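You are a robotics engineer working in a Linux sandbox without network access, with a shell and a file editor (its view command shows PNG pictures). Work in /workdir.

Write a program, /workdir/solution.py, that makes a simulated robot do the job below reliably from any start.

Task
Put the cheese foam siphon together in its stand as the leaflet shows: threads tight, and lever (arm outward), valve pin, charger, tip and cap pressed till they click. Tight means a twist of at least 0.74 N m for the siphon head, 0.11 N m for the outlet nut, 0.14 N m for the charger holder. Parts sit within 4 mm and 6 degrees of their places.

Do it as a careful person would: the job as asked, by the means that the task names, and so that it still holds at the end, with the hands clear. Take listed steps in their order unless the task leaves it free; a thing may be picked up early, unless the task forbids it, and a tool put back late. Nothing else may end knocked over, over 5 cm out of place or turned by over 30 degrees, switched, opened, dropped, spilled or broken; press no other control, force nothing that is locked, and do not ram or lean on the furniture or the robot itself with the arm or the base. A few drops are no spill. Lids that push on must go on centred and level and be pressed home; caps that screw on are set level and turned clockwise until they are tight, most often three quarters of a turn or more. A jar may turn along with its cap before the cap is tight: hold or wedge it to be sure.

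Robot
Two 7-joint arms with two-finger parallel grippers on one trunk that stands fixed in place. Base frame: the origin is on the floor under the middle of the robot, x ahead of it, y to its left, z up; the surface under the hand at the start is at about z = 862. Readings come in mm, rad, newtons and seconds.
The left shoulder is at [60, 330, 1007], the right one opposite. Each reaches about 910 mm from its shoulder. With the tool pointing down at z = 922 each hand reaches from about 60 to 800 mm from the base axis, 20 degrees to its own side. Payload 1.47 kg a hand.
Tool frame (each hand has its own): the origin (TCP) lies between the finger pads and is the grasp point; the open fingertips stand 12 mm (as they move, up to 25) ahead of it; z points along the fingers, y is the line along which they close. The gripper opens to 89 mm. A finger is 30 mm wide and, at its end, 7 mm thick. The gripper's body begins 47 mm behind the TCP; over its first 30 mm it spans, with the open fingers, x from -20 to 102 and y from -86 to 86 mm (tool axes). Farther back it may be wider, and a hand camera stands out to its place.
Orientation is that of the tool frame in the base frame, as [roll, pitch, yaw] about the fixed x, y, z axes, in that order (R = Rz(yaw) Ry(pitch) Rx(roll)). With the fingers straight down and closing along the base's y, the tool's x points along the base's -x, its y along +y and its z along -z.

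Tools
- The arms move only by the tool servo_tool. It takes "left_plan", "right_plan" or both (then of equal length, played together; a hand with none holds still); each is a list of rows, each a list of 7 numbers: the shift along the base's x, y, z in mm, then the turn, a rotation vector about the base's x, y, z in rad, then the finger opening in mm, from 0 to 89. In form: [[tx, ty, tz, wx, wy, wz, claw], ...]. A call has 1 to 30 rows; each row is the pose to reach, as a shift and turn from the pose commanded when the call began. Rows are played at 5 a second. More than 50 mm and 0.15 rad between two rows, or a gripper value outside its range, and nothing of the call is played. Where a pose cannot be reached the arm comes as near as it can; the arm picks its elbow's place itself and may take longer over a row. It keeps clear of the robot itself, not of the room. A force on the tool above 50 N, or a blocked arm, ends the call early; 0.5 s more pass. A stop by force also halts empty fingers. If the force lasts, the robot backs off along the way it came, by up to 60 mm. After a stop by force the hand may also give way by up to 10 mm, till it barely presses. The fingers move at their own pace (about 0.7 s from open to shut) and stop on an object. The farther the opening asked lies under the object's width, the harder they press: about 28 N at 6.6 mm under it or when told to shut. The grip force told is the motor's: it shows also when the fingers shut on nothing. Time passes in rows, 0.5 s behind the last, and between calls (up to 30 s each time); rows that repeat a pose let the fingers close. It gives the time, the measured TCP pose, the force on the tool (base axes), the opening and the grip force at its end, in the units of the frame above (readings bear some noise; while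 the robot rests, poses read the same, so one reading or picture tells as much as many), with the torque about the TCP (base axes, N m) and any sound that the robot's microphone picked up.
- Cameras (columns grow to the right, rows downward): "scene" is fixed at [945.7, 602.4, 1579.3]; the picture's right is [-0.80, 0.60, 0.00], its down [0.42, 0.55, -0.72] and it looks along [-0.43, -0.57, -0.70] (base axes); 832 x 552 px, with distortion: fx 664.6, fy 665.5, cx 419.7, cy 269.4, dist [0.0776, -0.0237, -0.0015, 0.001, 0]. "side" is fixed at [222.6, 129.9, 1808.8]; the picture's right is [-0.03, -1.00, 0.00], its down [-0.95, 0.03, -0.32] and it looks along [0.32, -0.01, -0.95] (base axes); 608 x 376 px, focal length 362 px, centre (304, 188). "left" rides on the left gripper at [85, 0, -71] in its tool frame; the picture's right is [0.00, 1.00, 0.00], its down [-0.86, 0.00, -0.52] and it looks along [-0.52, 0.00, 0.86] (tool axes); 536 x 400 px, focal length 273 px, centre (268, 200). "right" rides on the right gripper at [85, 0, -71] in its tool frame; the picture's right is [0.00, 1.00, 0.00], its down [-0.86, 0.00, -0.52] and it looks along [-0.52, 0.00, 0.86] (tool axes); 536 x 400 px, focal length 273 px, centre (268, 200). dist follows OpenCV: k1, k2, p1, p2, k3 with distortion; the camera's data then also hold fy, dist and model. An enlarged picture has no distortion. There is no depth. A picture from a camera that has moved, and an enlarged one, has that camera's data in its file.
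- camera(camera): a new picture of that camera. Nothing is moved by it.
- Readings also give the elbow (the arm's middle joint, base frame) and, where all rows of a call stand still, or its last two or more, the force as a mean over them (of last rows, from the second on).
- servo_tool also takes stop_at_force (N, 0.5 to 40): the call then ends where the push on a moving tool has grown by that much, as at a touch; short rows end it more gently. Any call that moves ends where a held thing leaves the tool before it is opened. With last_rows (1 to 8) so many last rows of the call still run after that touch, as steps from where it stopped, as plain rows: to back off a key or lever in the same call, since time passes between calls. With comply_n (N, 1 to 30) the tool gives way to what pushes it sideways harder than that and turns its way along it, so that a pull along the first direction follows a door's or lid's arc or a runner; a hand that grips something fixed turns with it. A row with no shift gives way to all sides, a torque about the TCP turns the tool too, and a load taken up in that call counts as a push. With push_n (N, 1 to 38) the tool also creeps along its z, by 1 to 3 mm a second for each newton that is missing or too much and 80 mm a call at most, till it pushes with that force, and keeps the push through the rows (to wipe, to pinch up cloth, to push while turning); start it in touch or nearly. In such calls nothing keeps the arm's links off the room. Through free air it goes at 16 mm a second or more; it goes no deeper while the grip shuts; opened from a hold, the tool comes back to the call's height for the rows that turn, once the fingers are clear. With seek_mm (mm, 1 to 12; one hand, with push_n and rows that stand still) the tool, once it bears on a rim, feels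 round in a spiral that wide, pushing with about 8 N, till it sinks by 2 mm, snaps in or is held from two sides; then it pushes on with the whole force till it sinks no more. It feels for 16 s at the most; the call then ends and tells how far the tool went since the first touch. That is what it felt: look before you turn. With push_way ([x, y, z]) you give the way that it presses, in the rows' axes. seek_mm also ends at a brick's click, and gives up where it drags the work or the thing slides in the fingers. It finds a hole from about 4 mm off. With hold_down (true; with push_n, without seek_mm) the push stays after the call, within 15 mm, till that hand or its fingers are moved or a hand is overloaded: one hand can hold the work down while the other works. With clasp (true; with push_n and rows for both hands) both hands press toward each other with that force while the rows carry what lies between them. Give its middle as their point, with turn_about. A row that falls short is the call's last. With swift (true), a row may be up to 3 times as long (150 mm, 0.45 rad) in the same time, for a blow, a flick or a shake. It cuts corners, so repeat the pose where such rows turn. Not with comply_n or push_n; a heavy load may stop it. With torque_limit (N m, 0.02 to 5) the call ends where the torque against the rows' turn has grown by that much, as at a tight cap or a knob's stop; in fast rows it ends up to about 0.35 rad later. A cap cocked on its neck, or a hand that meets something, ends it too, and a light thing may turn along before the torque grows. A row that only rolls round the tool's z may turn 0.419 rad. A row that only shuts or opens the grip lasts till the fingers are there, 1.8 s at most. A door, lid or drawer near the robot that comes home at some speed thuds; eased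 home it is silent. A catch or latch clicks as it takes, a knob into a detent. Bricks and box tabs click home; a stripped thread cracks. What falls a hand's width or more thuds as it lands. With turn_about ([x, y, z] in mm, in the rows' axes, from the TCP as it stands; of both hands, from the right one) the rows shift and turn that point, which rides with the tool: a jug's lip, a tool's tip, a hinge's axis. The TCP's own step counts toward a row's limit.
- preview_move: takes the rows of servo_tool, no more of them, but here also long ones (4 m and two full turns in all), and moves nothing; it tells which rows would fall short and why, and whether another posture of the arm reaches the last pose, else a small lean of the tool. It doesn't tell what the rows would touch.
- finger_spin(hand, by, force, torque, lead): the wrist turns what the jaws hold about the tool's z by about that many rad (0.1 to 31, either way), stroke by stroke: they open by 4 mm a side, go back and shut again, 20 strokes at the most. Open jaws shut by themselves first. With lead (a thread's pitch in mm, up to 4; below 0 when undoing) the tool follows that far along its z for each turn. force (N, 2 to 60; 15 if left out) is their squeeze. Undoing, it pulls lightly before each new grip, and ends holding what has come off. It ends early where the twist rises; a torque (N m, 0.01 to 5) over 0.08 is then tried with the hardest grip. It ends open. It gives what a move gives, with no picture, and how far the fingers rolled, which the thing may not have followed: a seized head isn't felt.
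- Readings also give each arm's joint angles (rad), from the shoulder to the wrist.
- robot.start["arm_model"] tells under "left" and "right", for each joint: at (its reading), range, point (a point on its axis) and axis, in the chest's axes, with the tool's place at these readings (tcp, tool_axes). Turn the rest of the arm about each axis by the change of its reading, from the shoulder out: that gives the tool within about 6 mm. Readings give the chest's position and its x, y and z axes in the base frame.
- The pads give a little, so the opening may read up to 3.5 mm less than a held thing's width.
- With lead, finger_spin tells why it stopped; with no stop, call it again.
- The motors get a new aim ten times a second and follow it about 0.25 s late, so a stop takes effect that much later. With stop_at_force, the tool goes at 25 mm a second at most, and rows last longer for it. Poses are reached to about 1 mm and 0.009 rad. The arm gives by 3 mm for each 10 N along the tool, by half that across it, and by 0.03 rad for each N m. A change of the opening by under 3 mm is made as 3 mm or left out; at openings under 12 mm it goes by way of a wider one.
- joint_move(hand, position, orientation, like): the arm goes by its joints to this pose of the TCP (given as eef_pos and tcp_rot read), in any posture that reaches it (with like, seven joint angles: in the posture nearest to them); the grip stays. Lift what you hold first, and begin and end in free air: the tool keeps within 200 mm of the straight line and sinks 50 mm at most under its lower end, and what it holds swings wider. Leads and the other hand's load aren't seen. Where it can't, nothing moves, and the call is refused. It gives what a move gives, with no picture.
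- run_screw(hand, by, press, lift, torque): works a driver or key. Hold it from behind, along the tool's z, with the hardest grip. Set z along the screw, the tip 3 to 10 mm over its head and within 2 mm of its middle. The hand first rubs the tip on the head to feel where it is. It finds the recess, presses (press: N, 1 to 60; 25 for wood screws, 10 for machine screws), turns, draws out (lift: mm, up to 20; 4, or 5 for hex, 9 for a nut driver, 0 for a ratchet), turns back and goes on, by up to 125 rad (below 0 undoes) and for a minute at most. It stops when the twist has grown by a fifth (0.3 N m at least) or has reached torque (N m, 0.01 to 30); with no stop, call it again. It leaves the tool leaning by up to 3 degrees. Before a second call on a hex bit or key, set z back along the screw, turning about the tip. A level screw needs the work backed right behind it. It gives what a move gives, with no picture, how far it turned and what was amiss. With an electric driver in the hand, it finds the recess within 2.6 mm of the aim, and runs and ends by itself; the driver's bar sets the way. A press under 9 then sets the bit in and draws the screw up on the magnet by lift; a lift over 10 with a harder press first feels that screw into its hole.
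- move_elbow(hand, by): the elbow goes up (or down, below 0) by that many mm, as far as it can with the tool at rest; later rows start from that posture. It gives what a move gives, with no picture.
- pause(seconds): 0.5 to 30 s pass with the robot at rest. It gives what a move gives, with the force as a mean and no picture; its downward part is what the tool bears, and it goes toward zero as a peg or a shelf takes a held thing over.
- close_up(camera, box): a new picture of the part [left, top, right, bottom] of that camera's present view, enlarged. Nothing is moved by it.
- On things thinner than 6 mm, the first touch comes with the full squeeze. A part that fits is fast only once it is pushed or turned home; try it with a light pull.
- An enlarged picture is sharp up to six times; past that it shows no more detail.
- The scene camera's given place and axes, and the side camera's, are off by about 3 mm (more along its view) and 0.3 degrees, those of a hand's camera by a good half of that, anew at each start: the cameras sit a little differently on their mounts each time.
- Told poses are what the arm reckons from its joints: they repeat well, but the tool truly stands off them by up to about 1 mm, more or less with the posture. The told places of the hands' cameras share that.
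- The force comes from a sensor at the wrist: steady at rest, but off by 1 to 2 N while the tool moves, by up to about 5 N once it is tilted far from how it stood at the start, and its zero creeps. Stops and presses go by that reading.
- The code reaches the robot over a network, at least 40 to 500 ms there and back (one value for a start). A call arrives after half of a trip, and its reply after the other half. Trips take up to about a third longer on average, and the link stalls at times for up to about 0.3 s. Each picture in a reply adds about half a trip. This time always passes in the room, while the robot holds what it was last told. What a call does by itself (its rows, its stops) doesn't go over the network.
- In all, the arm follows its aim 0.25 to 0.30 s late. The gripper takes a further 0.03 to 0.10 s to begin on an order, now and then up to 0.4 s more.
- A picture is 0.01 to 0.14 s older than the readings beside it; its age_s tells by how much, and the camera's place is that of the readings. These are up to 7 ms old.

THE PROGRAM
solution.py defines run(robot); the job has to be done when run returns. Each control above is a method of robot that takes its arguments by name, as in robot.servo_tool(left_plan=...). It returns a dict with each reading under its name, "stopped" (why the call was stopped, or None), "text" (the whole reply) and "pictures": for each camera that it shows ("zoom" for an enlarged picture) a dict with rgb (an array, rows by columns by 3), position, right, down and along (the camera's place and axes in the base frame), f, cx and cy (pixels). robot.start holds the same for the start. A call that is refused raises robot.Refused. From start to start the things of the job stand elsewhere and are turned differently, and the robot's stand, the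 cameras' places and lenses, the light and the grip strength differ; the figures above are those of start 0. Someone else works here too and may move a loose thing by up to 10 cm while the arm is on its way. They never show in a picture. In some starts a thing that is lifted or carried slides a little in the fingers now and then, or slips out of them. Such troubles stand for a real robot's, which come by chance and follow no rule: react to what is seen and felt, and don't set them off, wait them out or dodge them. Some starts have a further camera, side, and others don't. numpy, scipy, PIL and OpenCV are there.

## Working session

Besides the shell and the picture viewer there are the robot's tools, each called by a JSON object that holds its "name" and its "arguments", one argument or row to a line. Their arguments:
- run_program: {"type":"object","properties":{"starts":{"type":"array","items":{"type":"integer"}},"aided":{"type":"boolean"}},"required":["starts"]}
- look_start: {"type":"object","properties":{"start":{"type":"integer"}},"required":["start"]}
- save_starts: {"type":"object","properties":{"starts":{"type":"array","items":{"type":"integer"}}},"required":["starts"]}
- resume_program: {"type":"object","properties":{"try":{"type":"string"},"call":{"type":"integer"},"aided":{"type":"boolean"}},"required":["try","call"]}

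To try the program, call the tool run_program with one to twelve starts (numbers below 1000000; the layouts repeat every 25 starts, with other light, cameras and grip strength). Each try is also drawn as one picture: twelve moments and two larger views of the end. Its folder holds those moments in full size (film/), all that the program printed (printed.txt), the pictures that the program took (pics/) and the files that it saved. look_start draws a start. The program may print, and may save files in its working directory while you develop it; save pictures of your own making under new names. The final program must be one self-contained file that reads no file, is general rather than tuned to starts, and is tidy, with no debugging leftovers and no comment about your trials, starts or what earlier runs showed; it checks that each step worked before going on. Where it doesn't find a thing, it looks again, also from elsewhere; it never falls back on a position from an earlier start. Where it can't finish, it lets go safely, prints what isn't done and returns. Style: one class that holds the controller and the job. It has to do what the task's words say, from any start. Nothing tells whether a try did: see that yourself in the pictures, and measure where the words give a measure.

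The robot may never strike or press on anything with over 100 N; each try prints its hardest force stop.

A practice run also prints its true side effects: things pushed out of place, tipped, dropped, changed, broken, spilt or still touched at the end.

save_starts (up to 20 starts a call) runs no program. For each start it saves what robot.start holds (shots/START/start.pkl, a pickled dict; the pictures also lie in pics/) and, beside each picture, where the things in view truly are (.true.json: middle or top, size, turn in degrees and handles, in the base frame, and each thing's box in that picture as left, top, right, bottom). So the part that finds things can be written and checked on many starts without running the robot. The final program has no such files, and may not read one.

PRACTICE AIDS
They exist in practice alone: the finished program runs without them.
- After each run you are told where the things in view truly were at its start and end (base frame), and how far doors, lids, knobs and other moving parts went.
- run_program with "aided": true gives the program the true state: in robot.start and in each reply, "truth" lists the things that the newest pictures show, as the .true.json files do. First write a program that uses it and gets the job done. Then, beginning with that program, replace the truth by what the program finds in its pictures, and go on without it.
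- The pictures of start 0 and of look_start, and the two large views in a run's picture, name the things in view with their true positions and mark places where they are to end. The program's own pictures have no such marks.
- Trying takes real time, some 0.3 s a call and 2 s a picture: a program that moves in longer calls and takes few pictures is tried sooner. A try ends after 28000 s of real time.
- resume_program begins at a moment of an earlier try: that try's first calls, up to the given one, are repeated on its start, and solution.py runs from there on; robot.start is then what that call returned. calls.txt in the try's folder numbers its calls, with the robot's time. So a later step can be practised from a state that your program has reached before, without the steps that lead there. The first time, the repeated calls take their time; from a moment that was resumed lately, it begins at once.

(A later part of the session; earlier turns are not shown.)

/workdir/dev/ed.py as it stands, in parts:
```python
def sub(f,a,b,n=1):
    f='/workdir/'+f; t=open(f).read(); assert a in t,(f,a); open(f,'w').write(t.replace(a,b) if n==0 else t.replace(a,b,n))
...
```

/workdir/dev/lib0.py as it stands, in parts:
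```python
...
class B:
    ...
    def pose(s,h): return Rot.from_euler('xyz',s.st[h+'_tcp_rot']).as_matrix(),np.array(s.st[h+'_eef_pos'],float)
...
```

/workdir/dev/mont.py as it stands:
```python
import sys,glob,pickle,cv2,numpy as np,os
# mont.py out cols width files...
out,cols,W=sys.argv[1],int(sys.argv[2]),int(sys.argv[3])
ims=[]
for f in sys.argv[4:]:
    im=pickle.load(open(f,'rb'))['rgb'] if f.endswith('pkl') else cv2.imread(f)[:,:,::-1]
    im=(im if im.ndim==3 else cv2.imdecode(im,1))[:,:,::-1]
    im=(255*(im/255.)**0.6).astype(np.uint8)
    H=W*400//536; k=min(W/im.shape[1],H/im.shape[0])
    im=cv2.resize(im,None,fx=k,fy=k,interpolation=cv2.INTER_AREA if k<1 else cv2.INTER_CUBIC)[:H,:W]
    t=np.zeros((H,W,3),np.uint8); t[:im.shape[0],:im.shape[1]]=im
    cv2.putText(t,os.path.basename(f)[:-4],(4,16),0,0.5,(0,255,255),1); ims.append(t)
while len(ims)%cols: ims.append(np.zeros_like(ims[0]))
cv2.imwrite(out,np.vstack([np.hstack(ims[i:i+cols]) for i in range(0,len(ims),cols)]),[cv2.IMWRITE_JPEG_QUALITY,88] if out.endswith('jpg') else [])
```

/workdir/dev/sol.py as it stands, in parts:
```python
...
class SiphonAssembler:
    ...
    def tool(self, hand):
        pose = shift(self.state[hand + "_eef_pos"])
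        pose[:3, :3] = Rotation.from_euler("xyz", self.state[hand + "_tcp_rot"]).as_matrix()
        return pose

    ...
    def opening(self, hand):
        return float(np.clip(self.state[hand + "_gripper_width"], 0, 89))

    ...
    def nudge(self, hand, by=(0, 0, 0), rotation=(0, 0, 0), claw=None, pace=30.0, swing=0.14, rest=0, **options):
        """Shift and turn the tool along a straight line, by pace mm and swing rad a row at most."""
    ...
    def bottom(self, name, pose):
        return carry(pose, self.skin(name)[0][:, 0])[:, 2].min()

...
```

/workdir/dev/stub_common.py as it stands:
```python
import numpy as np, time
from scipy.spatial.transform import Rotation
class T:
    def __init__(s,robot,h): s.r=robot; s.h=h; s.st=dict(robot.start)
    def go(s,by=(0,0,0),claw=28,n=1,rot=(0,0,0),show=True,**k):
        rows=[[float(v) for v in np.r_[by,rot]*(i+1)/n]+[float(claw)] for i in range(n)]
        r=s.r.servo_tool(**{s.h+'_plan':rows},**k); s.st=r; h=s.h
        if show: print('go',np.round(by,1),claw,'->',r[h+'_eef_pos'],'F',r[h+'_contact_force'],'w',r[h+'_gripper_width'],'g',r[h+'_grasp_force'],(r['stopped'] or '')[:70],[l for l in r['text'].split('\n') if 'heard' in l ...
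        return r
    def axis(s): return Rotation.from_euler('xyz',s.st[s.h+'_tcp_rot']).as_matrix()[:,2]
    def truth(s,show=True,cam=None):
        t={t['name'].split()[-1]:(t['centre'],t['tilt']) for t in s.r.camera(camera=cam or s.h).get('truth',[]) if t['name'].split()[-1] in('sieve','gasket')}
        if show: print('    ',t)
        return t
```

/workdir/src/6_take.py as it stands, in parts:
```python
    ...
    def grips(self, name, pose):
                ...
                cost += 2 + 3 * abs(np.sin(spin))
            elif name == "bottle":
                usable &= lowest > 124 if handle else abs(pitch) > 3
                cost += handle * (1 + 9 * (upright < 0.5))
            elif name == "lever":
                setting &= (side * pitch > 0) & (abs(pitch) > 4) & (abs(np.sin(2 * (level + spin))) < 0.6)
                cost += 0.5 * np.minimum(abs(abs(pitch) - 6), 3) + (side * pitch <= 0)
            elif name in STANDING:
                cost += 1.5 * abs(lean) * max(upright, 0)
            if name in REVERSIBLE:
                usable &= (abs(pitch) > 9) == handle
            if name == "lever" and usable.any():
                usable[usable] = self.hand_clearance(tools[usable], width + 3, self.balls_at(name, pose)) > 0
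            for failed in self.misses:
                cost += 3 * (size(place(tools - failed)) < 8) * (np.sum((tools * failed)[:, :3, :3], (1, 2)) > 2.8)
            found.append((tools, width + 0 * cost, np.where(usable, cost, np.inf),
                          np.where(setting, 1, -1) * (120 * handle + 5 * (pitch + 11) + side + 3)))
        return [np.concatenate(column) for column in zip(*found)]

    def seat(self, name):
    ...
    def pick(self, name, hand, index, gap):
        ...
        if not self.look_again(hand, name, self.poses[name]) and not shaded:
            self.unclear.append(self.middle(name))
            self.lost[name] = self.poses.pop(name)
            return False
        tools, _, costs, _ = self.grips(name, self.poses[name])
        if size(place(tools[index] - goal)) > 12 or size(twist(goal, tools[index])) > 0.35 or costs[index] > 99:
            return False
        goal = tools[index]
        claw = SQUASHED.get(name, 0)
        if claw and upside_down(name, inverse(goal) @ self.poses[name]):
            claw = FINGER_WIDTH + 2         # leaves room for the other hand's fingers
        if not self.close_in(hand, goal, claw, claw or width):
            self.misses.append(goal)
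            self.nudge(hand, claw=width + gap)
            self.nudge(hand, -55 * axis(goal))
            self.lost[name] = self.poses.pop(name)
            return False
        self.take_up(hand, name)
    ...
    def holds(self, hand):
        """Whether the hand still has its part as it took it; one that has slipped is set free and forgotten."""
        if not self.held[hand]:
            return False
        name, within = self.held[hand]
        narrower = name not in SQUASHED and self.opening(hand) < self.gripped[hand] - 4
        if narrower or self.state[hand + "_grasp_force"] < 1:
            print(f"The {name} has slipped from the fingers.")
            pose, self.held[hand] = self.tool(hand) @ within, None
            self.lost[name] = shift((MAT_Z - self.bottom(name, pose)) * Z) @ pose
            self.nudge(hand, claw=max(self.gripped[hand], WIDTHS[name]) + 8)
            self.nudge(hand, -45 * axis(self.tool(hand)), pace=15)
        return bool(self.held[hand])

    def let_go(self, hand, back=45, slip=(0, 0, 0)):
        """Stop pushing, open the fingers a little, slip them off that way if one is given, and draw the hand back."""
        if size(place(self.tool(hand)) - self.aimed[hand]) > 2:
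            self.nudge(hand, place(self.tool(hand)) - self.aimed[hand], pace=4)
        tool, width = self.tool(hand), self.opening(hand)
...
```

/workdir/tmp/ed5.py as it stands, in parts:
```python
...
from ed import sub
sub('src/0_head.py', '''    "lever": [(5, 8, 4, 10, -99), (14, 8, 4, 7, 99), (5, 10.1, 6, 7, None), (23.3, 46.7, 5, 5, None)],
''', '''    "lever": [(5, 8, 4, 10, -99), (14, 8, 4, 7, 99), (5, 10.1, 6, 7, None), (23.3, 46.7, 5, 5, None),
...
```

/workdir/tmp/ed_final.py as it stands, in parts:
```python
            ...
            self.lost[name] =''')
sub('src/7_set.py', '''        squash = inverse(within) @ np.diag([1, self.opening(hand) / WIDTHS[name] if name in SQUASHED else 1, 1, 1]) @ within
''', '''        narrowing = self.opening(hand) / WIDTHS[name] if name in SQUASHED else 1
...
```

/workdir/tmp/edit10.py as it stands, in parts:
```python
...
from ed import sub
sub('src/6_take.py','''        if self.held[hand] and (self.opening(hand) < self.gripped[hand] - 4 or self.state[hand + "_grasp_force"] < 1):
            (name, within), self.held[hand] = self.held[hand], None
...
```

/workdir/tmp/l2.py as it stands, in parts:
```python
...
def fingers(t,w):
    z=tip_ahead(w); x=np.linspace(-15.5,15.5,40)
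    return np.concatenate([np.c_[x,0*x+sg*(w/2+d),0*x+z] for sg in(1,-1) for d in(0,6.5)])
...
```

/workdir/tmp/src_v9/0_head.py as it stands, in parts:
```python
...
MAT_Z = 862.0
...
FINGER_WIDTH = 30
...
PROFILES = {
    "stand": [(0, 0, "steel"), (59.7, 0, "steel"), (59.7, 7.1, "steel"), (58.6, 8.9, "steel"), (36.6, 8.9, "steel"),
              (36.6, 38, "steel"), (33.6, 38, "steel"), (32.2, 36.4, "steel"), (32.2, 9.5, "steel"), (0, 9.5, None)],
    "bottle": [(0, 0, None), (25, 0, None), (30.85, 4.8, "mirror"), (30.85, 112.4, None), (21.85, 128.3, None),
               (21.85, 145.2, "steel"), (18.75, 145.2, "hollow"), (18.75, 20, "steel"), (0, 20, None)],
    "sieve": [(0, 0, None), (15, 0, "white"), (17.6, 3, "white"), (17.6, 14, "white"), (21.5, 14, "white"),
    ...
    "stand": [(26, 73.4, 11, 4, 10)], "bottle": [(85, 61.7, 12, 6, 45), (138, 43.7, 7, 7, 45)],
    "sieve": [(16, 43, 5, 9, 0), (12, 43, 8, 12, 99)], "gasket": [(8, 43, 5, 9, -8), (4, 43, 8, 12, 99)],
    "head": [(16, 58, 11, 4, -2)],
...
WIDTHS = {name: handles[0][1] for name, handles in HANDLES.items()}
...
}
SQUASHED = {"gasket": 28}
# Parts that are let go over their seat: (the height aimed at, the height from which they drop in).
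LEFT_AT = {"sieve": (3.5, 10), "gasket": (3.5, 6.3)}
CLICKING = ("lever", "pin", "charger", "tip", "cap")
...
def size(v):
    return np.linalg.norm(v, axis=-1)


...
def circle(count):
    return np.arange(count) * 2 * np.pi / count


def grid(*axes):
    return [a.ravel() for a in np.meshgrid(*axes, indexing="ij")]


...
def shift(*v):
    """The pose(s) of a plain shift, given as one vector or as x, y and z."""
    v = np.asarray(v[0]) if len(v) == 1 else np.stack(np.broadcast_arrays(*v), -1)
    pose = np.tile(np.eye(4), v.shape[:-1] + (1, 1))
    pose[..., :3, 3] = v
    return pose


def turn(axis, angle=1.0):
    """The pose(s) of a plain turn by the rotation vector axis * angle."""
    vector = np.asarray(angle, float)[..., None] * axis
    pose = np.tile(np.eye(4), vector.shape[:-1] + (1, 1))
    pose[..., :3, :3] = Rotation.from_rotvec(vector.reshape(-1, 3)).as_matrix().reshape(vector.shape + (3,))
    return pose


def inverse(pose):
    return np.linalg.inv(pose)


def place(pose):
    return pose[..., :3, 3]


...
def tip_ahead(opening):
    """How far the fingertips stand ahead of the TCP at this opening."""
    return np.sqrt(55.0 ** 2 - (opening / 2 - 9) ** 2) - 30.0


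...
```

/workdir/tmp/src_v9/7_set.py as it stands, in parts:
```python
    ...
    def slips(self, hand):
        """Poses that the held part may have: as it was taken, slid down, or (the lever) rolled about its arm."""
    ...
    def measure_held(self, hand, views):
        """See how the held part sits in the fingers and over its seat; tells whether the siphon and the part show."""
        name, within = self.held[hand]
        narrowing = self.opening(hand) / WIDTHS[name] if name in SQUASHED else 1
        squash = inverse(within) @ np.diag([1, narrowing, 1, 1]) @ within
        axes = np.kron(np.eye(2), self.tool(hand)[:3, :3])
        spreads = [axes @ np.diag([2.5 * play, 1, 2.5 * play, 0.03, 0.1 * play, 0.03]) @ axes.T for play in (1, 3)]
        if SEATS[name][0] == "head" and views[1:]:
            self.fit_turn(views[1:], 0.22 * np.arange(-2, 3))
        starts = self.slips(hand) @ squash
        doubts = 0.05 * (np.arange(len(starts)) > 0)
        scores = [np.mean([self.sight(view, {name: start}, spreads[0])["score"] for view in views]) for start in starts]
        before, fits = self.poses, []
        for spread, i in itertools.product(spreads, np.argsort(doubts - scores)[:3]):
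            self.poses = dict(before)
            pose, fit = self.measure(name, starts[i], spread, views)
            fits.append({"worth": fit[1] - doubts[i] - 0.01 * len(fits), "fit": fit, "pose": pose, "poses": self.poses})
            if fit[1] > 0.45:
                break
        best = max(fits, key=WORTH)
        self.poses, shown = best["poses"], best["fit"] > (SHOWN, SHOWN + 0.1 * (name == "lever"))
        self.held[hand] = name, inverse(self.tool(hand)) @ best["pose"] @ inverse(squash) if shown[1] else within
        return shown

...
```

{"name": "resume_program", "arguments": {
  "try": "073_start283",
  "call": 476,
  "aided": true
}}

```text
start 283: the program ran to its end; ended at 625 s after 21 calls; force stops 0; side effects: none; picture: runs/074_start283/film.png
truly, at the start (base frame, mm): siphon stand middle [697.0, -13.0, 881.0], turned 58.0 degrees; siphon bottle middle [534.0, 283.0, 934.0], turned 171.0 degrees; neck sieve middle [489.0, -201.0, 871.0], turned 80.0 degrees; head gasket middle [583.0, 196.0, 867.0], turned -114.0 degrees; siphon head middle [669.0, 219.0, 884.0], turned -179.0 degrees; siphon lever middle [655.0, 108.0, 868.0], turned -51.0 degrees; brass valve pin middle [570.0, -208.0, 866.0], turned -33.0 degrees; outlet nut middle [504.0, -266.0, 873.0], turned 84.0 degrees; gas charger middle [685.0, 116.0, 871.0], turned 71.0 degrees; charger holder middle [641.0, -171.0, 875.0], turned -98.0 degrees; foam tip middle [551.0, -75.0, 871.0], turned -157.0 degrees; tip cap middle [533.0, 15.0, 871.0], turned 135.0 degrees
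truly, at the end (base frame, mm): siphon stand middle [513.0, 76.0, 881.0], turned 58.0 degrees; siphon bottle middle [513.0, 76.0, 942.0], turned 142.0 degrees; neck sieve middle [513.0, 75.0, 1010.0], turned 104.0 degrees; head gasket middle [513.0, 74.0, 1018.0], turned -160.0 degrees; siphon head middle [669.0, 219.0, 884.0], turned -179.0 degrees; siphon lever middle [655.0, 108.0, 868.0], turned -51.0 degrees; brass valve pin middle [570.0, -208.0, 866.0], turned -33.0 degrees; outlet nut middle [504.0, -266.0, 873.0], turned 84.0 degrees; gas charger middle [685.0, 116.0, 871.0], turned 71.0 degrees; charger holder middle [641.0, -171.0, 875.0], turned -98.0 degrees; foam tip middle [551.0, -75.0, 871.0], turned -157.0 degrees; tip cap middle [508.0, -125.0, 871.0], turned 134.0 degrees; small drying block middle [723.0, -200.0, 878.0], turned -90.0 degrees
['clock: 615.3', 'left_eef_pos: [513.6, 71.6, 1049.7]', 'left_tcp_rot: [3.136, -0.004, -0.442]', 'left_contact_force: [-1.1, 0.0, 0.8]', 'left_ft_torque: [0.02, -0.16, -0.01]', 'left_gripper_width: 29.1', 'left_grasp_force: 2.4']
     {'sieve': ([513.0, 75.0, 1010.0], 0), 'gasket': ([513.0, 72.0, 1023.0], 1)}
go [0 0 0] 31.5 -> [513.1, 71.1, 1049.5] F [-0.6, -0.3, 0.4] w 31.9 g 0.2  []
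     {'sieve': ([513.0, 75.0, 1010.0], 0), 'gasket': ([513.0, 73.0, 1018.0], 0)}
go [0 0 0] 35 -> [513.1, 71.1, 1049.5] F [-0.7, -0.3, 0.4] w 34.7 g 0.0  []
     {'sieve': ([513.0, 75.0, 1010.0], 0), 'gasket': ([513.0, 74.0, 1018.0], 0)}
go [0 0 0] 38.5 -> [513.1, 71.1, 1049.5] F [-0.7, -0.3, 0.3] w 38.8 g 0.1  []
     {'sieve': ([513.0, 75.0, 1010.0], 0), 'gasket': ([513.0, 74.0, 1018.0], 0)}
go [0 0 0] 42 -> [513.1, 71.1, 1049.5] F [-0.7, -0.2, 0.5] w 41.9 g 0.0  []
     {'sieve': ([513.0, 75.0, 1010.0], 0), 'gasket': ([513.0, 74.0, 1018.0], 0)}
go [0 0 0] 46 -> [513.1, 71.1, 1049.5] F [-0.9, -0.3, 0.3] w 45.9 g 0.0  []
     {'sieve': ([513.0, 75.0, 1010.0], 0), 'gasket': ([513.0, 74.0, 1018.0], 0)}
go [0 0 0] 54 -> [513.1, 71.1, 1049.5] F [-0.7, -0.3, 0.2] w 53.9 g 0.1  []
     {'sieve': ([513.0, 75.0, 1010.0], 0), 'gasket': ([513.0, 74.0, 1018.0], 0)}
```

```bash
cd /workdir && ls runs/074_start283/pics | grep zoom.png | tr '\n' ' '; python dev/mont.py tmp/m074.png 4 380 $(ls runs/074_start283/pics/*zoom.png | tail -8)
```

```text
526_zoom.png 527_zoom.png 530_zoom.png 533_zoom.png 536_zoom.png 539_zoom.png 542_zoom.png 545_zoom.png 
```

View /workdir/tmp/m074.png

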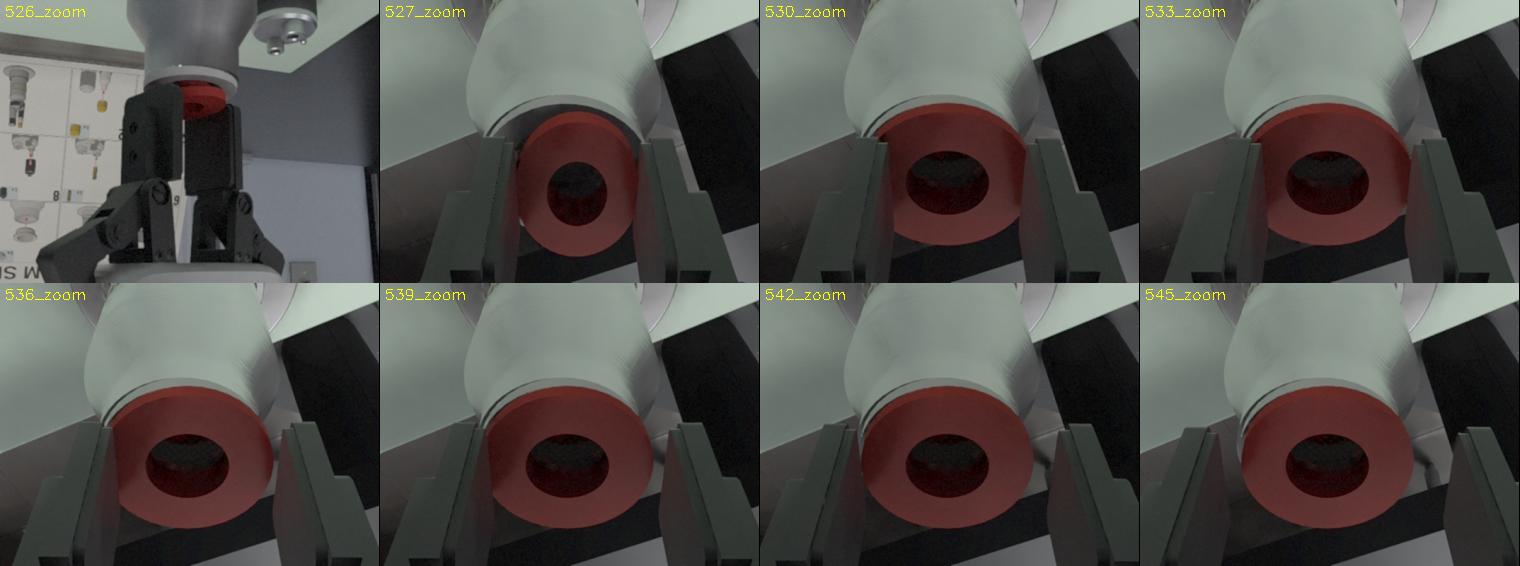

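```bash
cd /workdir && cat > dev/stub_amp.py <<'EOF'
def run(robot):
    t=T(robot,'left'); rng=np.random.default_rng(SEED); t0=time.time(); log=[]
    t.go(claw=54,show=False); base=np.array([512.8,75.4,1044.6]); y=np.array([-0.428,-0.904,0]); x=np.array([0.904,-0.428,0])
    def to(p,claw,**k): return t.go(np.array(p)-t.st['left_eef_pos'],claw,show=False,**k)
    for i in range(200):
        if time.time()-t0>SECS: break
        to(base,54); r=t.go(claw=CLAW,show=False); f=r['left_grasp_force']
        if f<1 or abs(r['left_gripper_width']-CLAW-1)>1.5:
            g=t.truth(show=False); log.append('[nogrip %.1f %s]'%(f,g))
            if len(g)<2 or abs(g['sieve'][0][2]-1010)>2 or g['gasket'][0][2]<1012 or g['gasket'][1]>25: print('UPSET after cycle',i-1); break
            t.go(claw=54,show=False)
            if g['gasket'][0][2]>1019.5:
                p=np.array(g['gasket'][0]); to(np.r_[p[:2],base[2]+p[2]-1018.5],54); t.go(claw=CLAW,show=False); t.go((0,0,4),CLAW,show=False)
                to(base+(0,0,6),CLAW); t.go(claw=54,show=False)
            continue
        d=rng.choice((-1,1))*rng.uniform(*OFF); h=rng.uniform(*UP); e=d*y+rng.uniform(-.5,.5)*x+base-r['left_eef_pos']
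        t.st=robot.servo_tool(left_plan=[[0,0,7,0,0,0,CLAW],[*e[:2],7,0,0,0,CLAW],[*e[:2],h,0,0,0,CLAW]])
        time.sleep(rng.uniform(0,.1)); t.go(claw=54,show=False); log.append('%.1f/%.1f/g%.1f'%(d,h,f))
    print(len(log),' '.join(log)[-900:],'real %.0f'%(time.time()-t0)); t.truth()
EOF
(cat dev/stub_common.py; echo "SEED,SECS,CLAW,OFF,UP=1,480,28,(2,3.2),(4.5,6)"; cat dev/stub_amp.py) > solution.py
```

```text
(no output)
```

{"name": "resume_program", "arguments": {
  "try": "066_start283",
  "call": 205,
  "aided": true
}}

```text
start 283: the program ran to its end; ended at 541 s after 161 calls; force stops 0; side effects: siphon sieve on the floor; siphon gasket on the floor; picture: runs/075_start283/film.png
truly, at the start (base frame, mm): siphon stand middle [697.0, -13.0, 881.0], turned 58.0 degrees; siphon bottle middle [534.0, 283.0, 934.0], turned 171.0 degrees; neck sieve middle [489.0, -201.0, 871.0], turned 80.0 degrees; head gasket middle [583.0, 196.0, 867.0], turned -114.0 degrees; siphon head middle [669.0, 219.0, 884.0], turned -179.0 degrees; siphon lever middle [655.0, 108.0, 868.0], turned -51.0 degrees; brass valve pin middle [570.0, -208.0, 866.0], turned -33.0 degrees; outlet nut middle [504.0, -266.0, 873.0], turned 84.0 degrees; gas charger middle [685.0, 116.0, 871.0], turned 71.0 degrees; charger holder middle [641.0, -171.0, 875.0], turned -98.0 degrees; foam tip middle [551.0, -75.0, 871.0], turned -157.0 degrees; tip cap middle [533.0, 15.0, 871.0], turned 135.0 degrees
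truly, at the end (base frame, mm): siphon stand middle [513.0, 76.0, 881.0], turned 58.0 degrees; siphon bottle middle [513.0, 75.0, 942.0], turned 142.0 degrees; head gasket middle [-91.0, -432.0, 22.0], turned 129.0 degrees; siphon head middle [669.0, 219.0, 884.0], turned -179.0 degrees; siphon lever middle [655.0, 108.0, 868.0], turned -51.0 degrees; brass valve pin middle [570.0, -208.0, 866.0], turned -33.0 degrees; outlet nut middle [504.0, -266.0, 873.0], turned 84.0 degrees; gas charger middle [685.0, 116.0, 871.0], turned 71.0 degrees; charger holder middle [641.0, -171.0, 875.0], turned -98.0 degrees; foam tip middle [551.0, -75.0, 871.0], turned -157.0 degrees; tip cap middle [508.0, -125.0, 871.0], turned 134.0 degrees; small drying block middle [723.0, -200.0, 878.0], turned -90.0 degrees
UPSET after cycle 38
40 g3.0 -2.9/5.3/g2.7 -2.4/5.2/g3.7 2.3/5.6/g3.2 -3.2/5.9/g3.1 2.2/6.0/g2.3 -2.7/5.7/g2.5 -2.6/5.2/g2.5 -3.0/5.4/g2.7 2.6/5.6/g2.9 2.8/5.7/g3.0 -2.1/5.8/g2.7 -2.6/4.9/g3.1 -3.0/4.9/g2.8 3.0/5.9/g2.5 [nogrip 0.5 {'sieve': ([514.0, 75.0, 1010.0], 0), 'gasket': ([514.0, 75.0, 1018.0], 0)}] -2.5/5.4/g2.3 3.1/5.7/g2.8 -2.9/4.8/g2.8 -3.0/4.7/g2.5 -2.2/5.1/g2.7 2.5/4.7/g2.7 -2.8/5.1/g3.1 3.0/5.0/g2.6 2.3/4.9/g3.0 2.9/5.5/g2.9 -2.8/5.2/g3.1 -2.9/5.0/g3.4 -2.2/4.9/g3.7 [nogrip 0.3 {'sieve': ([515.0, 75.0, 1010.0], 0), 'gasket': ([515.0, 77.0, 1018.0], 0)}] [nogrip 28.0 {'sieve': ([514.0, 76.0, 1010.0], 0), 'gasket': ([514.0, 76.0, 1018.0], 0)}] [nogrip 3.5 {'sieve': ([514.0, 75.0, 1010.0], 0), 'gasket': ([514.0, 74.0, 1018.0], 0)}] -2.7/6.0/g2.6 2.7/5.9/g2.4 2.1/5.2/g2.7 2.9/4.9/g2.7 2.2/5.9/g2.8 2.1/5.6/g2.6 [nogrip 0.1 {'sieve': ([258.0, -624.0, 16.0], 38), 'gasket': ([-181.0, -322.0, 22.0], 90)}] real 216
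     {'sieve': ([298.0, -621.0, 20.0], 78), 'gasket': ([-124.0, -391.0, 22.0], 90)}
```

```bash
cd /workdir
sed -i "s/abs(r\['left_gripper_width'\]-CLAW-1)>1.5/abs(r['left_gripper_width']-CLAW-1.5)>2.5/" dev/stub_amp.py
(cat dev/stub_common.py; echo "SEED,SECS,CLAW,OFF,UP=2,420,19,(0,1.2),(4.5,6)"; cat dev/stub_amp.py) > solution.py
```

```text
(no output)
```

{"name": "resume_program", "arguments": {
  "try": "066_start283",
  "call": 205,
  "aided": true
}}

```text
start 283: the program ran to its end; ended at 419 s after 45 calls; force stops 0; side effects: siphon sieve is still touched; siphon gasket is still touched; picture: runs/076_start283/film.png
truly, at the start (base frame, mm): siphon stand middle [697.0, -13.0, 881.0], turned 58.0 degrees; siphon bottle middle [534.0, 283.0, 934.0], turned 171.0 degrees; neck sieve middle [489.0, -201.0, 871.0], turned 80.0 degrees; head gasket middle [583.0, 196.0, 867.0], turned -114.0 degrees; siphon head middle [669.0, 219.0, 884.0], turned -179.0 degrees; siphon lever middle [655.0, 108.0, 868.0], turned -51.0 degrees; brass valve pin middle [570.0, -208.0, 866.0], turned -33.0 degrees; outlet nut middle [504.0, -266.0, 873.0], turned 84.0 degrees; gas charger middle [685.0, 116.0, 871.0], turned 71.0 degrees; charger holder middle [641.0, -171.0, 875.0], turned -98.0 degrees; foam tip middle [551.0, -75.0, 871.0], turned -157.0 degrees; tip cap middle [533.0, 15.0, 871.0], turned 135.0 degrees
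truly, at the end (base frame, mm): siphon stand middle [513.0, 76.0, 881.0], turned 58.0 degrees; siphon bottle middle [511.0, 71.0, 944.0], turned 142.0 degrees; neck sieve middle [512.0, 72.0, 1036.0], turned 155.0 degrees; head gasket middle [516.0, 85.0, 1032.0], turned 171.0 degrees; siphon head middle [669.0, 219.0, 884.0], turned -179.0 degrees; siphon lever middle [655.0, 108.0, 868.0], turned -51.0 degrees; brass valve pin middle [570.0, -208.0, 866.0], turned -33.0 degrees; outlet nut middle [504.0, -266.0, 873.0], turned 84.0 degrees; gas charger middle [685.0, 116.0, 871.0], turned 71.0 degrees; charger holder middle [641.0, -171.0, 875.0], turned -98.0 degrees; foam tip middle [551.0, -75.0, 871.0], turned -157.0 degrees; tip cap middle [508.0, -125.0, 871.0], turned 134.0 degrees; small drying block middle [723.0, -200.0, 878.0], turned -90.0 degrees
UPSET after cycle 9
11 0.4/5.7/g10.6 -0.9/4.8/g10.2 -0.7/4.7/g12.0 0.5/5.4/g10.8 -0.2/5.0/g11.7 [nogrip 12.0 {'sieve': ([514.0, 76.0, 1010.0], 0), 'gasket': ([513.0, 76.0, 1019.0], 1)}] [nogrip 27.7 {'sieve': ([513.0, 76.0, 1010.0], 0), 'gasket': ([513.0, 76.0, 1018.0], 0)}] [nogrip 0.0 {'sieve': ([513.0, 75.0, 1010.0], 0), 'gasket': ([513.0, 76.0, 1018.0], 0)}] [nogrip 0.1 {'sieve': ([513.0, 75.0, 1010.0], 0), 'gasket': ([513.0, 73.0, 1018.0], 2)}] [nogrip 27.4 {'sieve': ([513.0, 75.0, 1010.0], 0), 'gasket': ([513.0, 75.0, 1018.0], 0)}] [nogrip 23.7 {'sieve': ([512.0, 72.0, 1036.0], 90), 'gasket': ([516.0, 85.0, 1032.0], 86)}] real 65
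     {'sieve': ([512.0, 72.0, 1036.0], 90), 'gasket': ([516.0, 85.0, 1032.0], 86)}
```

```bash
cd /workdir && cat > dev/stub_amp.py <<'EOF'
def run(robot):
    t=T(robot,'left'); rng=np.random.default_rng(SEED); t0=time.time(); n=0; fs=[]; odd=[]
    t.go(claw=54,show=False); y=np.array([-0.428,-0.904,0]); x=np.array([0.904,-0.428,0]); g=t.truth(show=False)
    def to(p,claw,**k): return t.go(np.array(p)-t.st['left_eef_pos'],claw,show=False,**k)
    while time.time()-t0<SECS:
        p=np.array(g['gasket'][0]); s=np.r_[g['sieve'][0][:2],0]+(-0.3,-0.5,0)
        to(np.r_[p[:2]+(-0.3,-0.5),1044.4+max(p[2]-1018.7,0)],54); r=t.go(claw=CLAW,show=False); f=r['left_grasp_force']; w=r['left_gripper_width']
        grip=0.9<f<6 and abs(w-CLAW-1)<1.5
        if grip:
            d=rng.choice((-1,1))*rng.uniform(*OFF); h=rng.uniform(*UP); e=d*y+rng.uniform(-.7,.7)*x+s+(0,0,1044.4+h)-r['left_eef_pos']
            r=t.st=robot.servo_tool(left_plan=[[0,0,7,0,0,0,CLAW],[*e[:2],7,0,0,0,CLAW],[*e,0,0,0,CLAW]])
            fs+=[f,r['left_grasp_force']]; n+=1; time.sleep(rng.uniform(0,.1))
        else: odd.append('nogrip w%.0f g%.1f'%(w,f))
        t.go(claw=54,show=False); g=t.truth(show=False)
        if len(g)<2 or abs(g['sieve'][0][2]-1010)>2 or g['gasket'][0][2]<1012 or g['gasket'][1]>25: print('UPSET','in release d%.1f h%.1f'%(d,h) if grip else 'in regrip',g); break
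        if g['gasket'][0][2]>1019.5: odd.append('cocked d%.1f %s'%(d,g['gasket']))
    print('releases',n,'force',np.percentile(fs,(0,5,50,100)),odd[:30],'real %.0f'%(time.time()-t0))
EOF
(cat dev/stub_common.py; echo "SEED,SECS,CLAW,OFF,UP=3,900,32,(0,2.5),(4,6)"; cat dev/stub_amp.py) > solution.py
```

```text
(no output)
```

{"name": "resume_program", "arguments": {
  "try": "066_start283",
  "call": 205,
  "aided": true
}}

```text
start 283: the program ran to its end; ended at 472 s after 117 calls; force stops 0; side effects: none; picture: runs/077_start283/film.png
truly, at the start (base frame, mm): siphon stand middle [697.0, -13.0, 881.0], turned 58.0 degrees; siphon bottle middle [534.0, 283.0, 934.0], turned 171.0 degrees; neck sieve middle [489.0, -201.0, 871.0], turned 80.0 degrees; head gasket middle [583.0, 196.0, 867.0], turned -114.0 degrees; siphon head middle [669.0, 219.0, 884.0], turned -179.0 degrees; siphon lever middle [655.0, 108.0, 868.0], turned -51.0 degrees; brass valve pin middle [570.0, -208.0, 866.0], turned -33.0 degrees; outlet nut middle [504.0, -266.0, 873.0], turned 84.0 degrees; gas charger middle [685.0, 116.0, 871.0], turned 71.0 degrees; charger holder middle [641.0, -171.0, 875.0], turned -98.0 degrees; foam tip middle [551.0, -75.0, 871.0], turned -157.0 degrees; tip cap middle [533.0, 15.0, 871.0], turned 135.0 degrees
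truly, at the end (base frame, mm): siphon stand middle [513.0, 76.0, 881.0], turned 58.0 degrees; siphon bottle middle [513.0, 76.0, 942.0], turned 142.0 degrees; neck sieve middle [514.0, 76.0, 1010.0], turned 107.0 degrees; head gasket middle [510.0, 82.0, 1024.0], turned 73.0 degrees; siphon head middle [669.0, 219.0, 884.0], turned -179.0 degrees; siphon lever middle [655.0, 108.0, 868.0], turned -51.0 degrees; brass valve pin middle [570.0, -208.0, 866.0], turned -33.0 degrees; outlet nut middle [504.0, -266.0, 873.0], turned 84.0 degrees; gas charger middle [685.0, 116.0, 871.0], turned 71.0 degrees; charger holder middle [641.0, -171.0, 875.0], turned -98.0 degrees; foam tip middle [551.0, -75.0, 871.0], turned -157.0 degrees; tip cap middle [508.0, -125.0, 871.0], turned 134.0 degrees; small drying block middle [723.0, -200.0, 878.0], turned -90.0 degrees
UPSET in release d-1.2 h5.7 {'sieve': ([514.0, 76.0, 1010.0], 0), 'gasket': ([507.0, 77.0, 1043.0], 163)}
releases 19 force [0.    0.085 1.55  3.   ] ['nogrip w32 g0.5', 'nogrip w32 g0.1', 'nogrip w31 g2.3', 'nogrip w32 g0.2', 'nogrip w33 g0.4'] real 136
```

```bash
cd /workdir; cat > dev/stub_wall.py <<'EOF'
def run(robot):
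    t=T(robot,'left'); rng=np.random.default_rng(SEED); t0=time.time(); n=0; odd=[]; tilts=[]; Z=np.array([0,0,1.])
    y=np.array([-0.428,-0.904,0]); x=np.array([0.904,-0.428,0]); OPEN=19
    t.go(claw=54,show=False); t.go((0,0,30),54,2,show=False); t.go(claw=OPEN,n=6,rot=LEAN*y); g=t.truth()
    corner=-15*(np.cos(LEAN)*x+np.sin(LEAN)*Z)+24.9*(np.sin(LEAN)*x-np.cos(LEAN)*Z)
    def path(claw,*ps,**k):
        t.st=robot.servo_tool(left_plan=[[*map(float,np.array(p)-t.st['left_eef_pos']),0,0,0,claw] for p in ps],**k); return t.st
    def tcp(c,top): return np.r_[c[:2],top-DEPTH]+15.4*y-corner+(-0.3,-0.5,0)
    path(OPEN,tcp(g['gasket'][0],1045))
    while time.time()-t0<SECS:
        p=g['gasket'][0]; top=1023+max(p[2]-1018.7,0); s=g['sieve'][0]
        path(OPEN,tcp(p,top+8),tcp(p,top+4),tcp(p,top)); r=t.go(claw=0,show=n<2); f=r['left_grasp_force']; w=r['left_gripper_width']
        grip=f>10 and w>6
        if grip:
            d=rng.uniform(-OFF,OFF,2); h=rng.uniform(*UP); q=np.array(s[:2])+d
            path(0,tcp(p,top+8),tcp(q,1031),tcp(q,1023+h)); n+=1
            if n<4 or n%10==0:
                k=t.truth(show=n<4); tilts.append(k['gasket'][1])
                if n==1: robot.close_up(camera='left',box=[168,150,368,300]); robot.close_up(camera='right',box=[168,125,368,275])
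            time.sleep(rng.uniform(0,.1))
        else: odd.append('nogrip w%.0f g%.1f'%(w,f))
        t.go(claw=OPEN,show=False); g=t.truth(show=n<4)
        if len(g)<2 or abs(g['sieve'][0][2]-1010)>2 or g['gasket'][0][2]<1012 or g['gasket'][1]>25: print('UPSET','in release',d,h,grip,g); break
        if g['gasket'][0][2]>1019.5: odd.append('cocked %s %s'%(d.round(1),g['gasket']))
        if len(odd)>15: break
    print('releases',n,'tilts',tilts,odd[:30],'real %.0f'%(time.time()-t0))
EOF
(cat dev/stub_common.py; echo "SEED,SECS,LEAN,DEPTH,OFF,UP=3,420,0.785,3.6,1.0,(3,5)"; cat dev/stub_wall.py) > solution.py
```

```text
(no output)
```

{"name": "resume_program", "arguments": {
  "try": "066_start283",
  "call": 205,
  "aided": true
}}

```text
start 283: the program ran to its end; ended at 749 s after 350 calls; force stops 0; side effects: none; picture: runs/078_start283/film.png
truly, at the start (base frame, mm): siphon stand middle [697.0, -13.0, 881.0], turned 58.0 degrees; siphon bottle middle [534.0, 283.0, 934.0], turned 171.0 degrees; neck sieve middle [489.0, -201.0, 871.0], turned 80.0 degrees; head gasket middle [583.0, 196.0, 867.0], turned -114.0 degrees; siphon head middle [669.0, 219.0, 884.0], turned -179.0 degrees; siphon lever middle [655.0, 108.0, 868.0], turned -51.0 degrees; brass valve pin middle [570.0, -208.0, 866.0], turned -33.0 degrees; outlet nut middle [504.0, -266.0, 873.0], turned 84.0 degrees; gas charger middle [685.0, 116.0, 871.0], turned 71.0 degrees; charger holder middle [641.0, -171.0, 875.0], turned -98.0 degrees; foam tip middle [551.0, -75.0, 871.0], turned -157.0 degrees; tip cap middle [533.0, 15.0, 871.0], turned 135.0 degrees
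truly, at the end (base frame, mm): siphon stand middle [513.0, 76.0, 881.0], turned 58.0 degrees; siphon bottle middle [511.0, 76.0, 942.0], turned 145.0 degrees; neck sieve middle [511.0, 76.0, 1010.0], turned -77.0 degrees; head gasket middle [510.0, 75.0, 1018.0], turned 50.0 degrees; siphon head middle [669.0, 219.0, 884.0], turned -179.0 degrees; siphon lever middle [655.0, 108.0, 868.0], turned -51.0 degrees; brass valve pin middle [570.0, -208.0, 866.0], turned -33.0 degrees; outlet nut middle [504.0, -266.0, 873.0], turned 84.0 degrees; gas charger middle [685.0, 116.0, 871.0], turned 71.0 degrees; charger holder middle [641.0, -171.0, 875.0], turned -98.0 degrees; foam tip middle [551.0, -75.0, 871.0], turned -157.0 degrees; tip cap middle [508.0, -125.0, 871.0], turned 134.0 degrees; small drying block middle [723.0, -200.0, 878.0], turned -90.0 degrees
go [0 0 0] 19 -> [511.4, 75.0, 1073.9] F [-1.8, 0.6, -0.2] w 18.9 g 0.0  []
     {'sieve': ([513.0, 76.0, 1010.0], 0), 'gasket': ([513.0, 75.0, 1018.0], 0)}
go [0 0 0] 0 -> [500.3, 62.7, 1052.4] F [1.3, 0.9, 9.1] w 0.0 g 23.2  []
     {'sieve': ([513.0, 76.0, 1010.0], 0), 'gasket': ([513.0, 75.0, 1018.0], 0)}
go [0 0 0] 0 -> [500.5, 63.8, 1047.7] F [1.9, 0.4, 9.1] w 10.8 g 27.9  []
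     {'sieve': ([512.0, 76.0, 1010.0], 0), 'gasket': ([511.0, 76.0, 1021.0], 0)}
     {'sieve': ([512.0, 76.0, 1010.0], 0), 'gasket': ([512.0, 75.0, 1018.0], 0)}
go [0 0 0] 0 -> [497.9, 64.0, 1050.8] F [5.6, 0.4, 6.2] w 10.5 g 28.0  []
     {'sieve': ([512.0, 76.0, 1010.0], 0), 'gasket': ([511.0, 75.0, 1019.0], 0)}
     {'sieve': ([513.0, 75.0, 1010.0], 0), 'gasket': ([512.0, 75.0, 1018.0], 0)}
     {'sieve': ([512.0, 75.0, 1010.0], 0), 'gasket': ([511.0, 74.0, 1020.0], 2)}
     {'sieve': ([512.0, 75.0, 1010.0], 0), 'gasket': ([511.0, 74.0, 1018.0], 0)}
releases 66 tilts [0, 0, 2, 3, 1, 1, 1, 1, 1] ['nogrip w0 g23.2'] real 425
```

```bash
cd /workdir; cat > tmp/edit10b.py <<'EOF'
import sys; sys.path.insert(0,'dev')
from ed import sub
sub('src/0_head.py','"gasket": [(8, 43, 5, 9, -8), (4, 43, 8, 12, 99)]','"gasket": [(8, 43, 5, 9, 99), (4, 43, 8, 12, 99)]')
sub('src/0_head.py','''SQUASHED = {"gasket": 28}
''','''# Taken across, the soft gasket has to be squashed this far. It is set in by its wall instead, and so stays round.
SQUASHED = {"gasket": 28}
WALL_RADIUS, WALL_WIDTH, WALL_DIP = 15.4, 12.0, 4.5
''')
sub('src/0_head.py','"gasket": (3.5, 6.3)}','"gasket": (3, 5.3)}')
sub('src/6_take.py','''                cost += 1.5 * abs(lean) * max(upright, 0)
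''','''                cost += 1.5 * abs(lean) * max(upright, 0) + 3 * (name in SQUASHED)
''')
sub('src/6_take.py','''            for failed in self.misses:
                cost += 3 * (size(place(tools - failed)) < 8) * (np.sum((tools * failed)[:, :3, :3], (1, 2)) > 2.8)
''','')
sub('src/6_take.py','''        return [np.concatenate(column) for column in zip(*found)]
''','''        if name == "gasket":
            found.append(self.wall_grips(pose))
        tools, widths, costs, kinds = (np.concatenate(column) for column in zip(*found))
        for failed in self.misses:
            costs += 3 * (size(place(tools - failed)) < 8) * (np.sum((tools * failed)[:, :3, :3], (1, 2)) > 2.8)
        return tools, widths, costs, kinds

    def wall_grips(self, pose):
        """The grips on the gasket's wall: the hand leans, so that one finger's corner dips into the hole."""
        pitch, side, spin = grid((-1, 0, 1), (-1, 1), circle(36))
        lean, top = np.pi / 4 + 0.15 * pitch, PROFILES["gasket"][-2][1]
        corners = pose @ turn(Z, spin) @ shift(-WALL_DIP / np.tan(2 * lean), side * WALL_RADIUS, top - WALL_DIP)
        tools = corners @ turn(Y, -lean) @ turn(X, np.pi) @ shift(FINGER_WIDTH / 2, 0, -tip_ahead(WALL_WIDTH))
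        costs = np.where((tools[:, 2, 2] < -0.3) & (pose[2, 2] > 0.8), 0.5 * abs(pitch), np.inf)
        return tools, np.full(len(tools), WALL_WIDTH), costs, 500 + 3 * side + pitch
''')
sub('src/6_take.py','''        claw = SQUASHED.get(name, 0)
        if claw and''','''        claw = SQUASHED.get(name, 0) if width == WIDTHS[name] else 0
        if claw and''')
sub('src/6_take.py','''        if not self.held[hand]:
            return False
        name, within = self.held[hand]
        narrower = name not in SQUASHED and self.opening(hand) < self.gripped[hand] - 4
        if narrower or self.state[hand + "_grasp_force"] < 1:
            print(f"The {name} has slipped from the fingers.")
            pose, self.held[hand] = self.tool(hand) @ within, None
            self.lost[name] = shift((MAT_Z - self.bottom(name, pose)) * Z) @ pose
            self.nudge(hand, claw=max(self.gripped[hand], WIDTHS[name]) + 8)
            self.nudge(hand, -45 * axis(self.tool(hand)), pace=15)
        return bool(self.held[hand])
''','''        if not self.held[hand]:
            return False
        narrower = not self.claw[hand] and self.opening(hand) < self.gripped[hand] - 4
        if narrower or self.state[hand + "_grasp_force"] < 1:
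            (name, within), width = self.held[hand], self.free_width(hand)
            print(f"The {name} has slipped from the fingers.")
            pose, self.held[hand] = self.tool(hand) @ within, None
            self.lost[name] = shift((MAT_Z - self.bottom(name, pose)) * Z) @ pose
            self.nudge(hand, claw=width + 7)
            self.nudge(hand, -45 * axis(self.tool(hand)), pace=15)
        return bool(self.held[hand])

    def free_width(self, hand):
        """How wide the held part is where it is gripped, once it is no longer squeezed."""
        return WIDTHS[self.held[hand][0]] if self.claw[hand] else self.gripped[hand] + 1
''')
sub('src/6_take.py','''            name, within = self.held[hand]
            self.poses[name], self.held[hand], width = tool @ within, None, max(width, WIDTHS[name])
''','''            (name, within), width = self.held[hand], max(width, self.free_width(hand))
            self.poses[name], self.held[hand] = tool @ within, None
''')
sub('src/7_set.py','''        narrowing = self.opening(hand) / WIDTHS[name] if name in SQUASHED else 1
        squash = inverse(within) @ np.diag([1, narrowing, 1, 1]) @ within
''','')
sub('src/7_set.py','starts = self.slips(hand) @ squash','starts = self.slips(hand)')
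sub('src/7_set.py','inverse(self.tool(hand)) @ best["pose"] @ inverse(squash) if','inverse(self.tool(hand)) @ best["pose"] if')
EOF
python tmp/edit10b.py; grep -n "SQUASHED\|squash\|gripped" src/*.py; cat dev/auditall; cat dev/e7.py; sed -n 1,80p dev/audit.py
(cat dev/stub_common.py; echo "SEED,SECS,LEAN,DEPTH,OFF,UP=4,720,0.64,4.0,1.2,(2.5,5)"; sed 's/corner=-15/corner=DEPTH\/np.tan(2*LEAN)*x-15/' dev/stub_wall.py) > solution.py
```

```text
src/0_head.py:142:# Taken across, the soft gasket has to be squashed this far. It is set in by its wall instead, and so stays round.
src/0_head.py:143:SQUASHED = {"gasket": 28}
src/0_head.py:246:    """The tool's pose once it has lifted what it has gripped."""
src/0_head.py:251:    """Whether a part with this pose in the tool frame is gripped from its foot."""
src/1_init.py:13:        self.gripped = {}                         # the opening with which each hand took its part
src/6_take.py:37:                cost += 1.5 * abs(lean) * max(upright, 0) + 3 * (name in SQUASHED)
src/6_take.py:154:        """Note that the hand has gripped a part."""
src/6_take.py:156:        self.gripped[hand] = self.opening(hand)
src/6_take.py:176:        claw = SQUASHED.get(name, 0) if width == WIDTHS[name] else 0
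src/6_take.py:193:        narrower = not self.claw[hand] and self.opening(hand) < self.gripped[hand] - 4
src/6_take.py:204:        """How wide the held part is where it is gripped, once it is no longer squeezed."""
src/6_take.py:205:        return WIDTHS[self.held[hand][0]] if self.claw[hand] else self.gripped[hand] + 1
src/6_take.py:266:        if not self.close_in(taker, self.tool(giver) @ grips[index], self.claw[giver], self.gripped[giver] + 1):
src/6_take.py:271:        self.nudge(taker, claw=SQUASHED.get(name, 0))
#!/bin/bash
cd /workdir; cat src/*.py dev/hook.py > dev/soldev.py; export OMP_NUM_THREADS=1 OPENBLAS_NUM_THREADS=1
echo "$@" | xargs -n1 -P2 python3 dev/audit.py > tmp/audit.txt 2>&1
sed 's/| [a-z]* [lr][0-4]\.[0-9]\/[-0-9]* /./g' tmp/audit.txt | cut -c1-520
def run(robot):
    s=Dev.resumed(robot) if 'SNAP' in globals() else Dev(robot)
    try:
        if s.done:
            s.done+=itertools.takewhile(s.install,PARTS[len(s.done):]); s.withdraw(); print(s.done)
        else: s.run()
        s.peek(*PARTS)
    except Exception: traceback.print_exc(file=sys.stdout)
    finish(s)
"""dry run with an audit of all servo moves against the model; N = layout + 25*seed (seed>0: random head yaw, one moved part)"""
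import sys; sys.path.insert(0,'/workdir/dev')
from dry import *
import io, contextlib
class Audit(Dry):
    def __init__(s,n):
        super().__init__(n%25); s.rng=np.random.default_rng(n); s.seed=n//25; s.last=None; s.seen=set(); s.turned=False
    def hunt(s,names,ruled_out=()):
        if ruled_out: return False
        r=super().hunt(names)
        if s.seed and len(names)>1:
            for name in s.rng.choice(PARTS[1:],2,replace=False):
                old=s.poses.pop(name); s.poses[name]=old
                for _ in range(50):
                    p=shift(s.rng.uniform(20,100)*heading(s.rng.uniform(0,7)))@displaced(old,s.extent(name)[0],np.r_[0,0,0,0,0,s.rng.uniform(-1,1)])
                    p=shift((MAT_Z-s.bottom(name,p))*Z)@p; b=s.balls_at(name,p)
                    o=np.concatenate([s.balls_at(k,q) for k,q in s.poses.items() if k!=name])
                    if s.mat_margin(b[:,:3]).min()>10 and (cdist(b[:,:2],o[:,:2])-b[:,3:]-o[:,3]).min()>12: s.poses[name]=s.T[name]=p; break
        return r
    def read_turn(s,*a):
        if s.seed and not s.turned: s.poses['head']=s.poses['head']@turn(Z,s.rng.uniform(0,7)); s.turned=True
        return True
    def park(s,hand,insist=True):
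        if sys._getframe(1).f_code.co_name=='set_jaws': s.out.append('jaws(%s %s)'%(sys._getframe(2).f_code.co_name,s.built[-1:][0][:3] if s.built else ''))
        if sys._getframe(1).f_code.co_name=='clear_way': s.out.append('away(%s)'%s.held[OTHER[hand]][0])
        return super().park(hand,insist)
    def command(s,c,**k):
        if c!='servo_tool': return Dry.command(s,c,**k)
        h='left' if 'left_plan' in k else 'right'; t0=s.tool(h); w0=s.opening(h); q0=s.joints(h)
        f=sys._getframe(2)
        while f.f_code.co_name in('slide','steer','roll'): f=f.f_back
        who=f.f_code.co_name; g=f.f_back if who=='close_in' else f; name=g.f_locals.get('name'); L=g.f_locals; who=g.f_code.co_name
        s.caller=f; r=Dry.command(s,c,**k); w1=s.opening(h); row=np.array(k[h+'_plan'][-1][:6])
        if who=='let_go' and name is None: ok={'bottle'} if f.f_back.f_code.co_name=='screw' else {'lever'}
        else: ok={'steady':{'bottle'},'point_lever':{'lever'},'turn_siphon':{'head'},'screw':{name},'set_jaws':set()}.get(who,{name})
        for share in np.linspace(0,1,7)[1:]:
            t=displaced(t0,np.zeros(3),row*share)[None]; w=w0+share*(w1-w0)
            things={k:s.balls_at(k,p) for k,p in s.poses.items()}
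            keep=s.poses; s.poses={}; things['other']=s.obstacles(h); s.poses=keep
            for thing,b in things.items():
                if size(b[:,:3]-place(t[0])).min()>260 or (name,thing) in(('gasket','gasket'),('gasket','sieve')) or who=='turn_siphon' and thing in PARTS[:5] or (name,thing)==('pin','head') and who in('set_in','let_go'): continue
                g=s.hand_clearance(t,w,b)[0]
                if g<(-1.5-4*(who=='set_in') if thing not in ok else -5) and g<s.hand_clearance(t,w,np.array([[0,0,0,1.]]))[0]-1e-6 and (who,name,thing) not in s.seen:
                    s.seen.add((who,name,thing)); s.out.append('HIT(%s %s>%s %.0f)'%(who,name,thing,g))
                if s.held[h] and thing not in s.built and thing!='other':
                    a=s.balls_at(s.held[h][0],t[0]@s.held[h][1]); g=(cdist(a[:,:3],b[:,:3])-a[:,3:]-b[:,3]).min()
                    if g<-2 and ('load',who,name,thing) not in s.seen: s.seen.add(('load',who,name,thing)); s.out.append('LOAD(%s %s>%s %.0f)'%(who,name,thing,g))
        g=s.arm_clearance(h,s.joints(h)[None],s.obstacles(h))[0]
        if g<-8 and ('arm',who,name) not in s.seen: s.seen.add(('arm',who,name)); s.out.append('ARM(%s %s %.0f)'%(who,name,g))
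        return r
for n in map(int,sys.argv[1:]*(__name__=='__main__')):
    s=Audit(n); t=time.time(); buf=io.StringIO()
    try:
        with contextlib.redirect_stdout(buf): s.run()
    except Exception: traceback.print_exc(-1,file=sys.stdout)
    print(n,' '.join(s.out),*[l for l in buf.getvalue().split('\n') if l and not l.startswith('The ')],'c',s.calls,flush=True)
```

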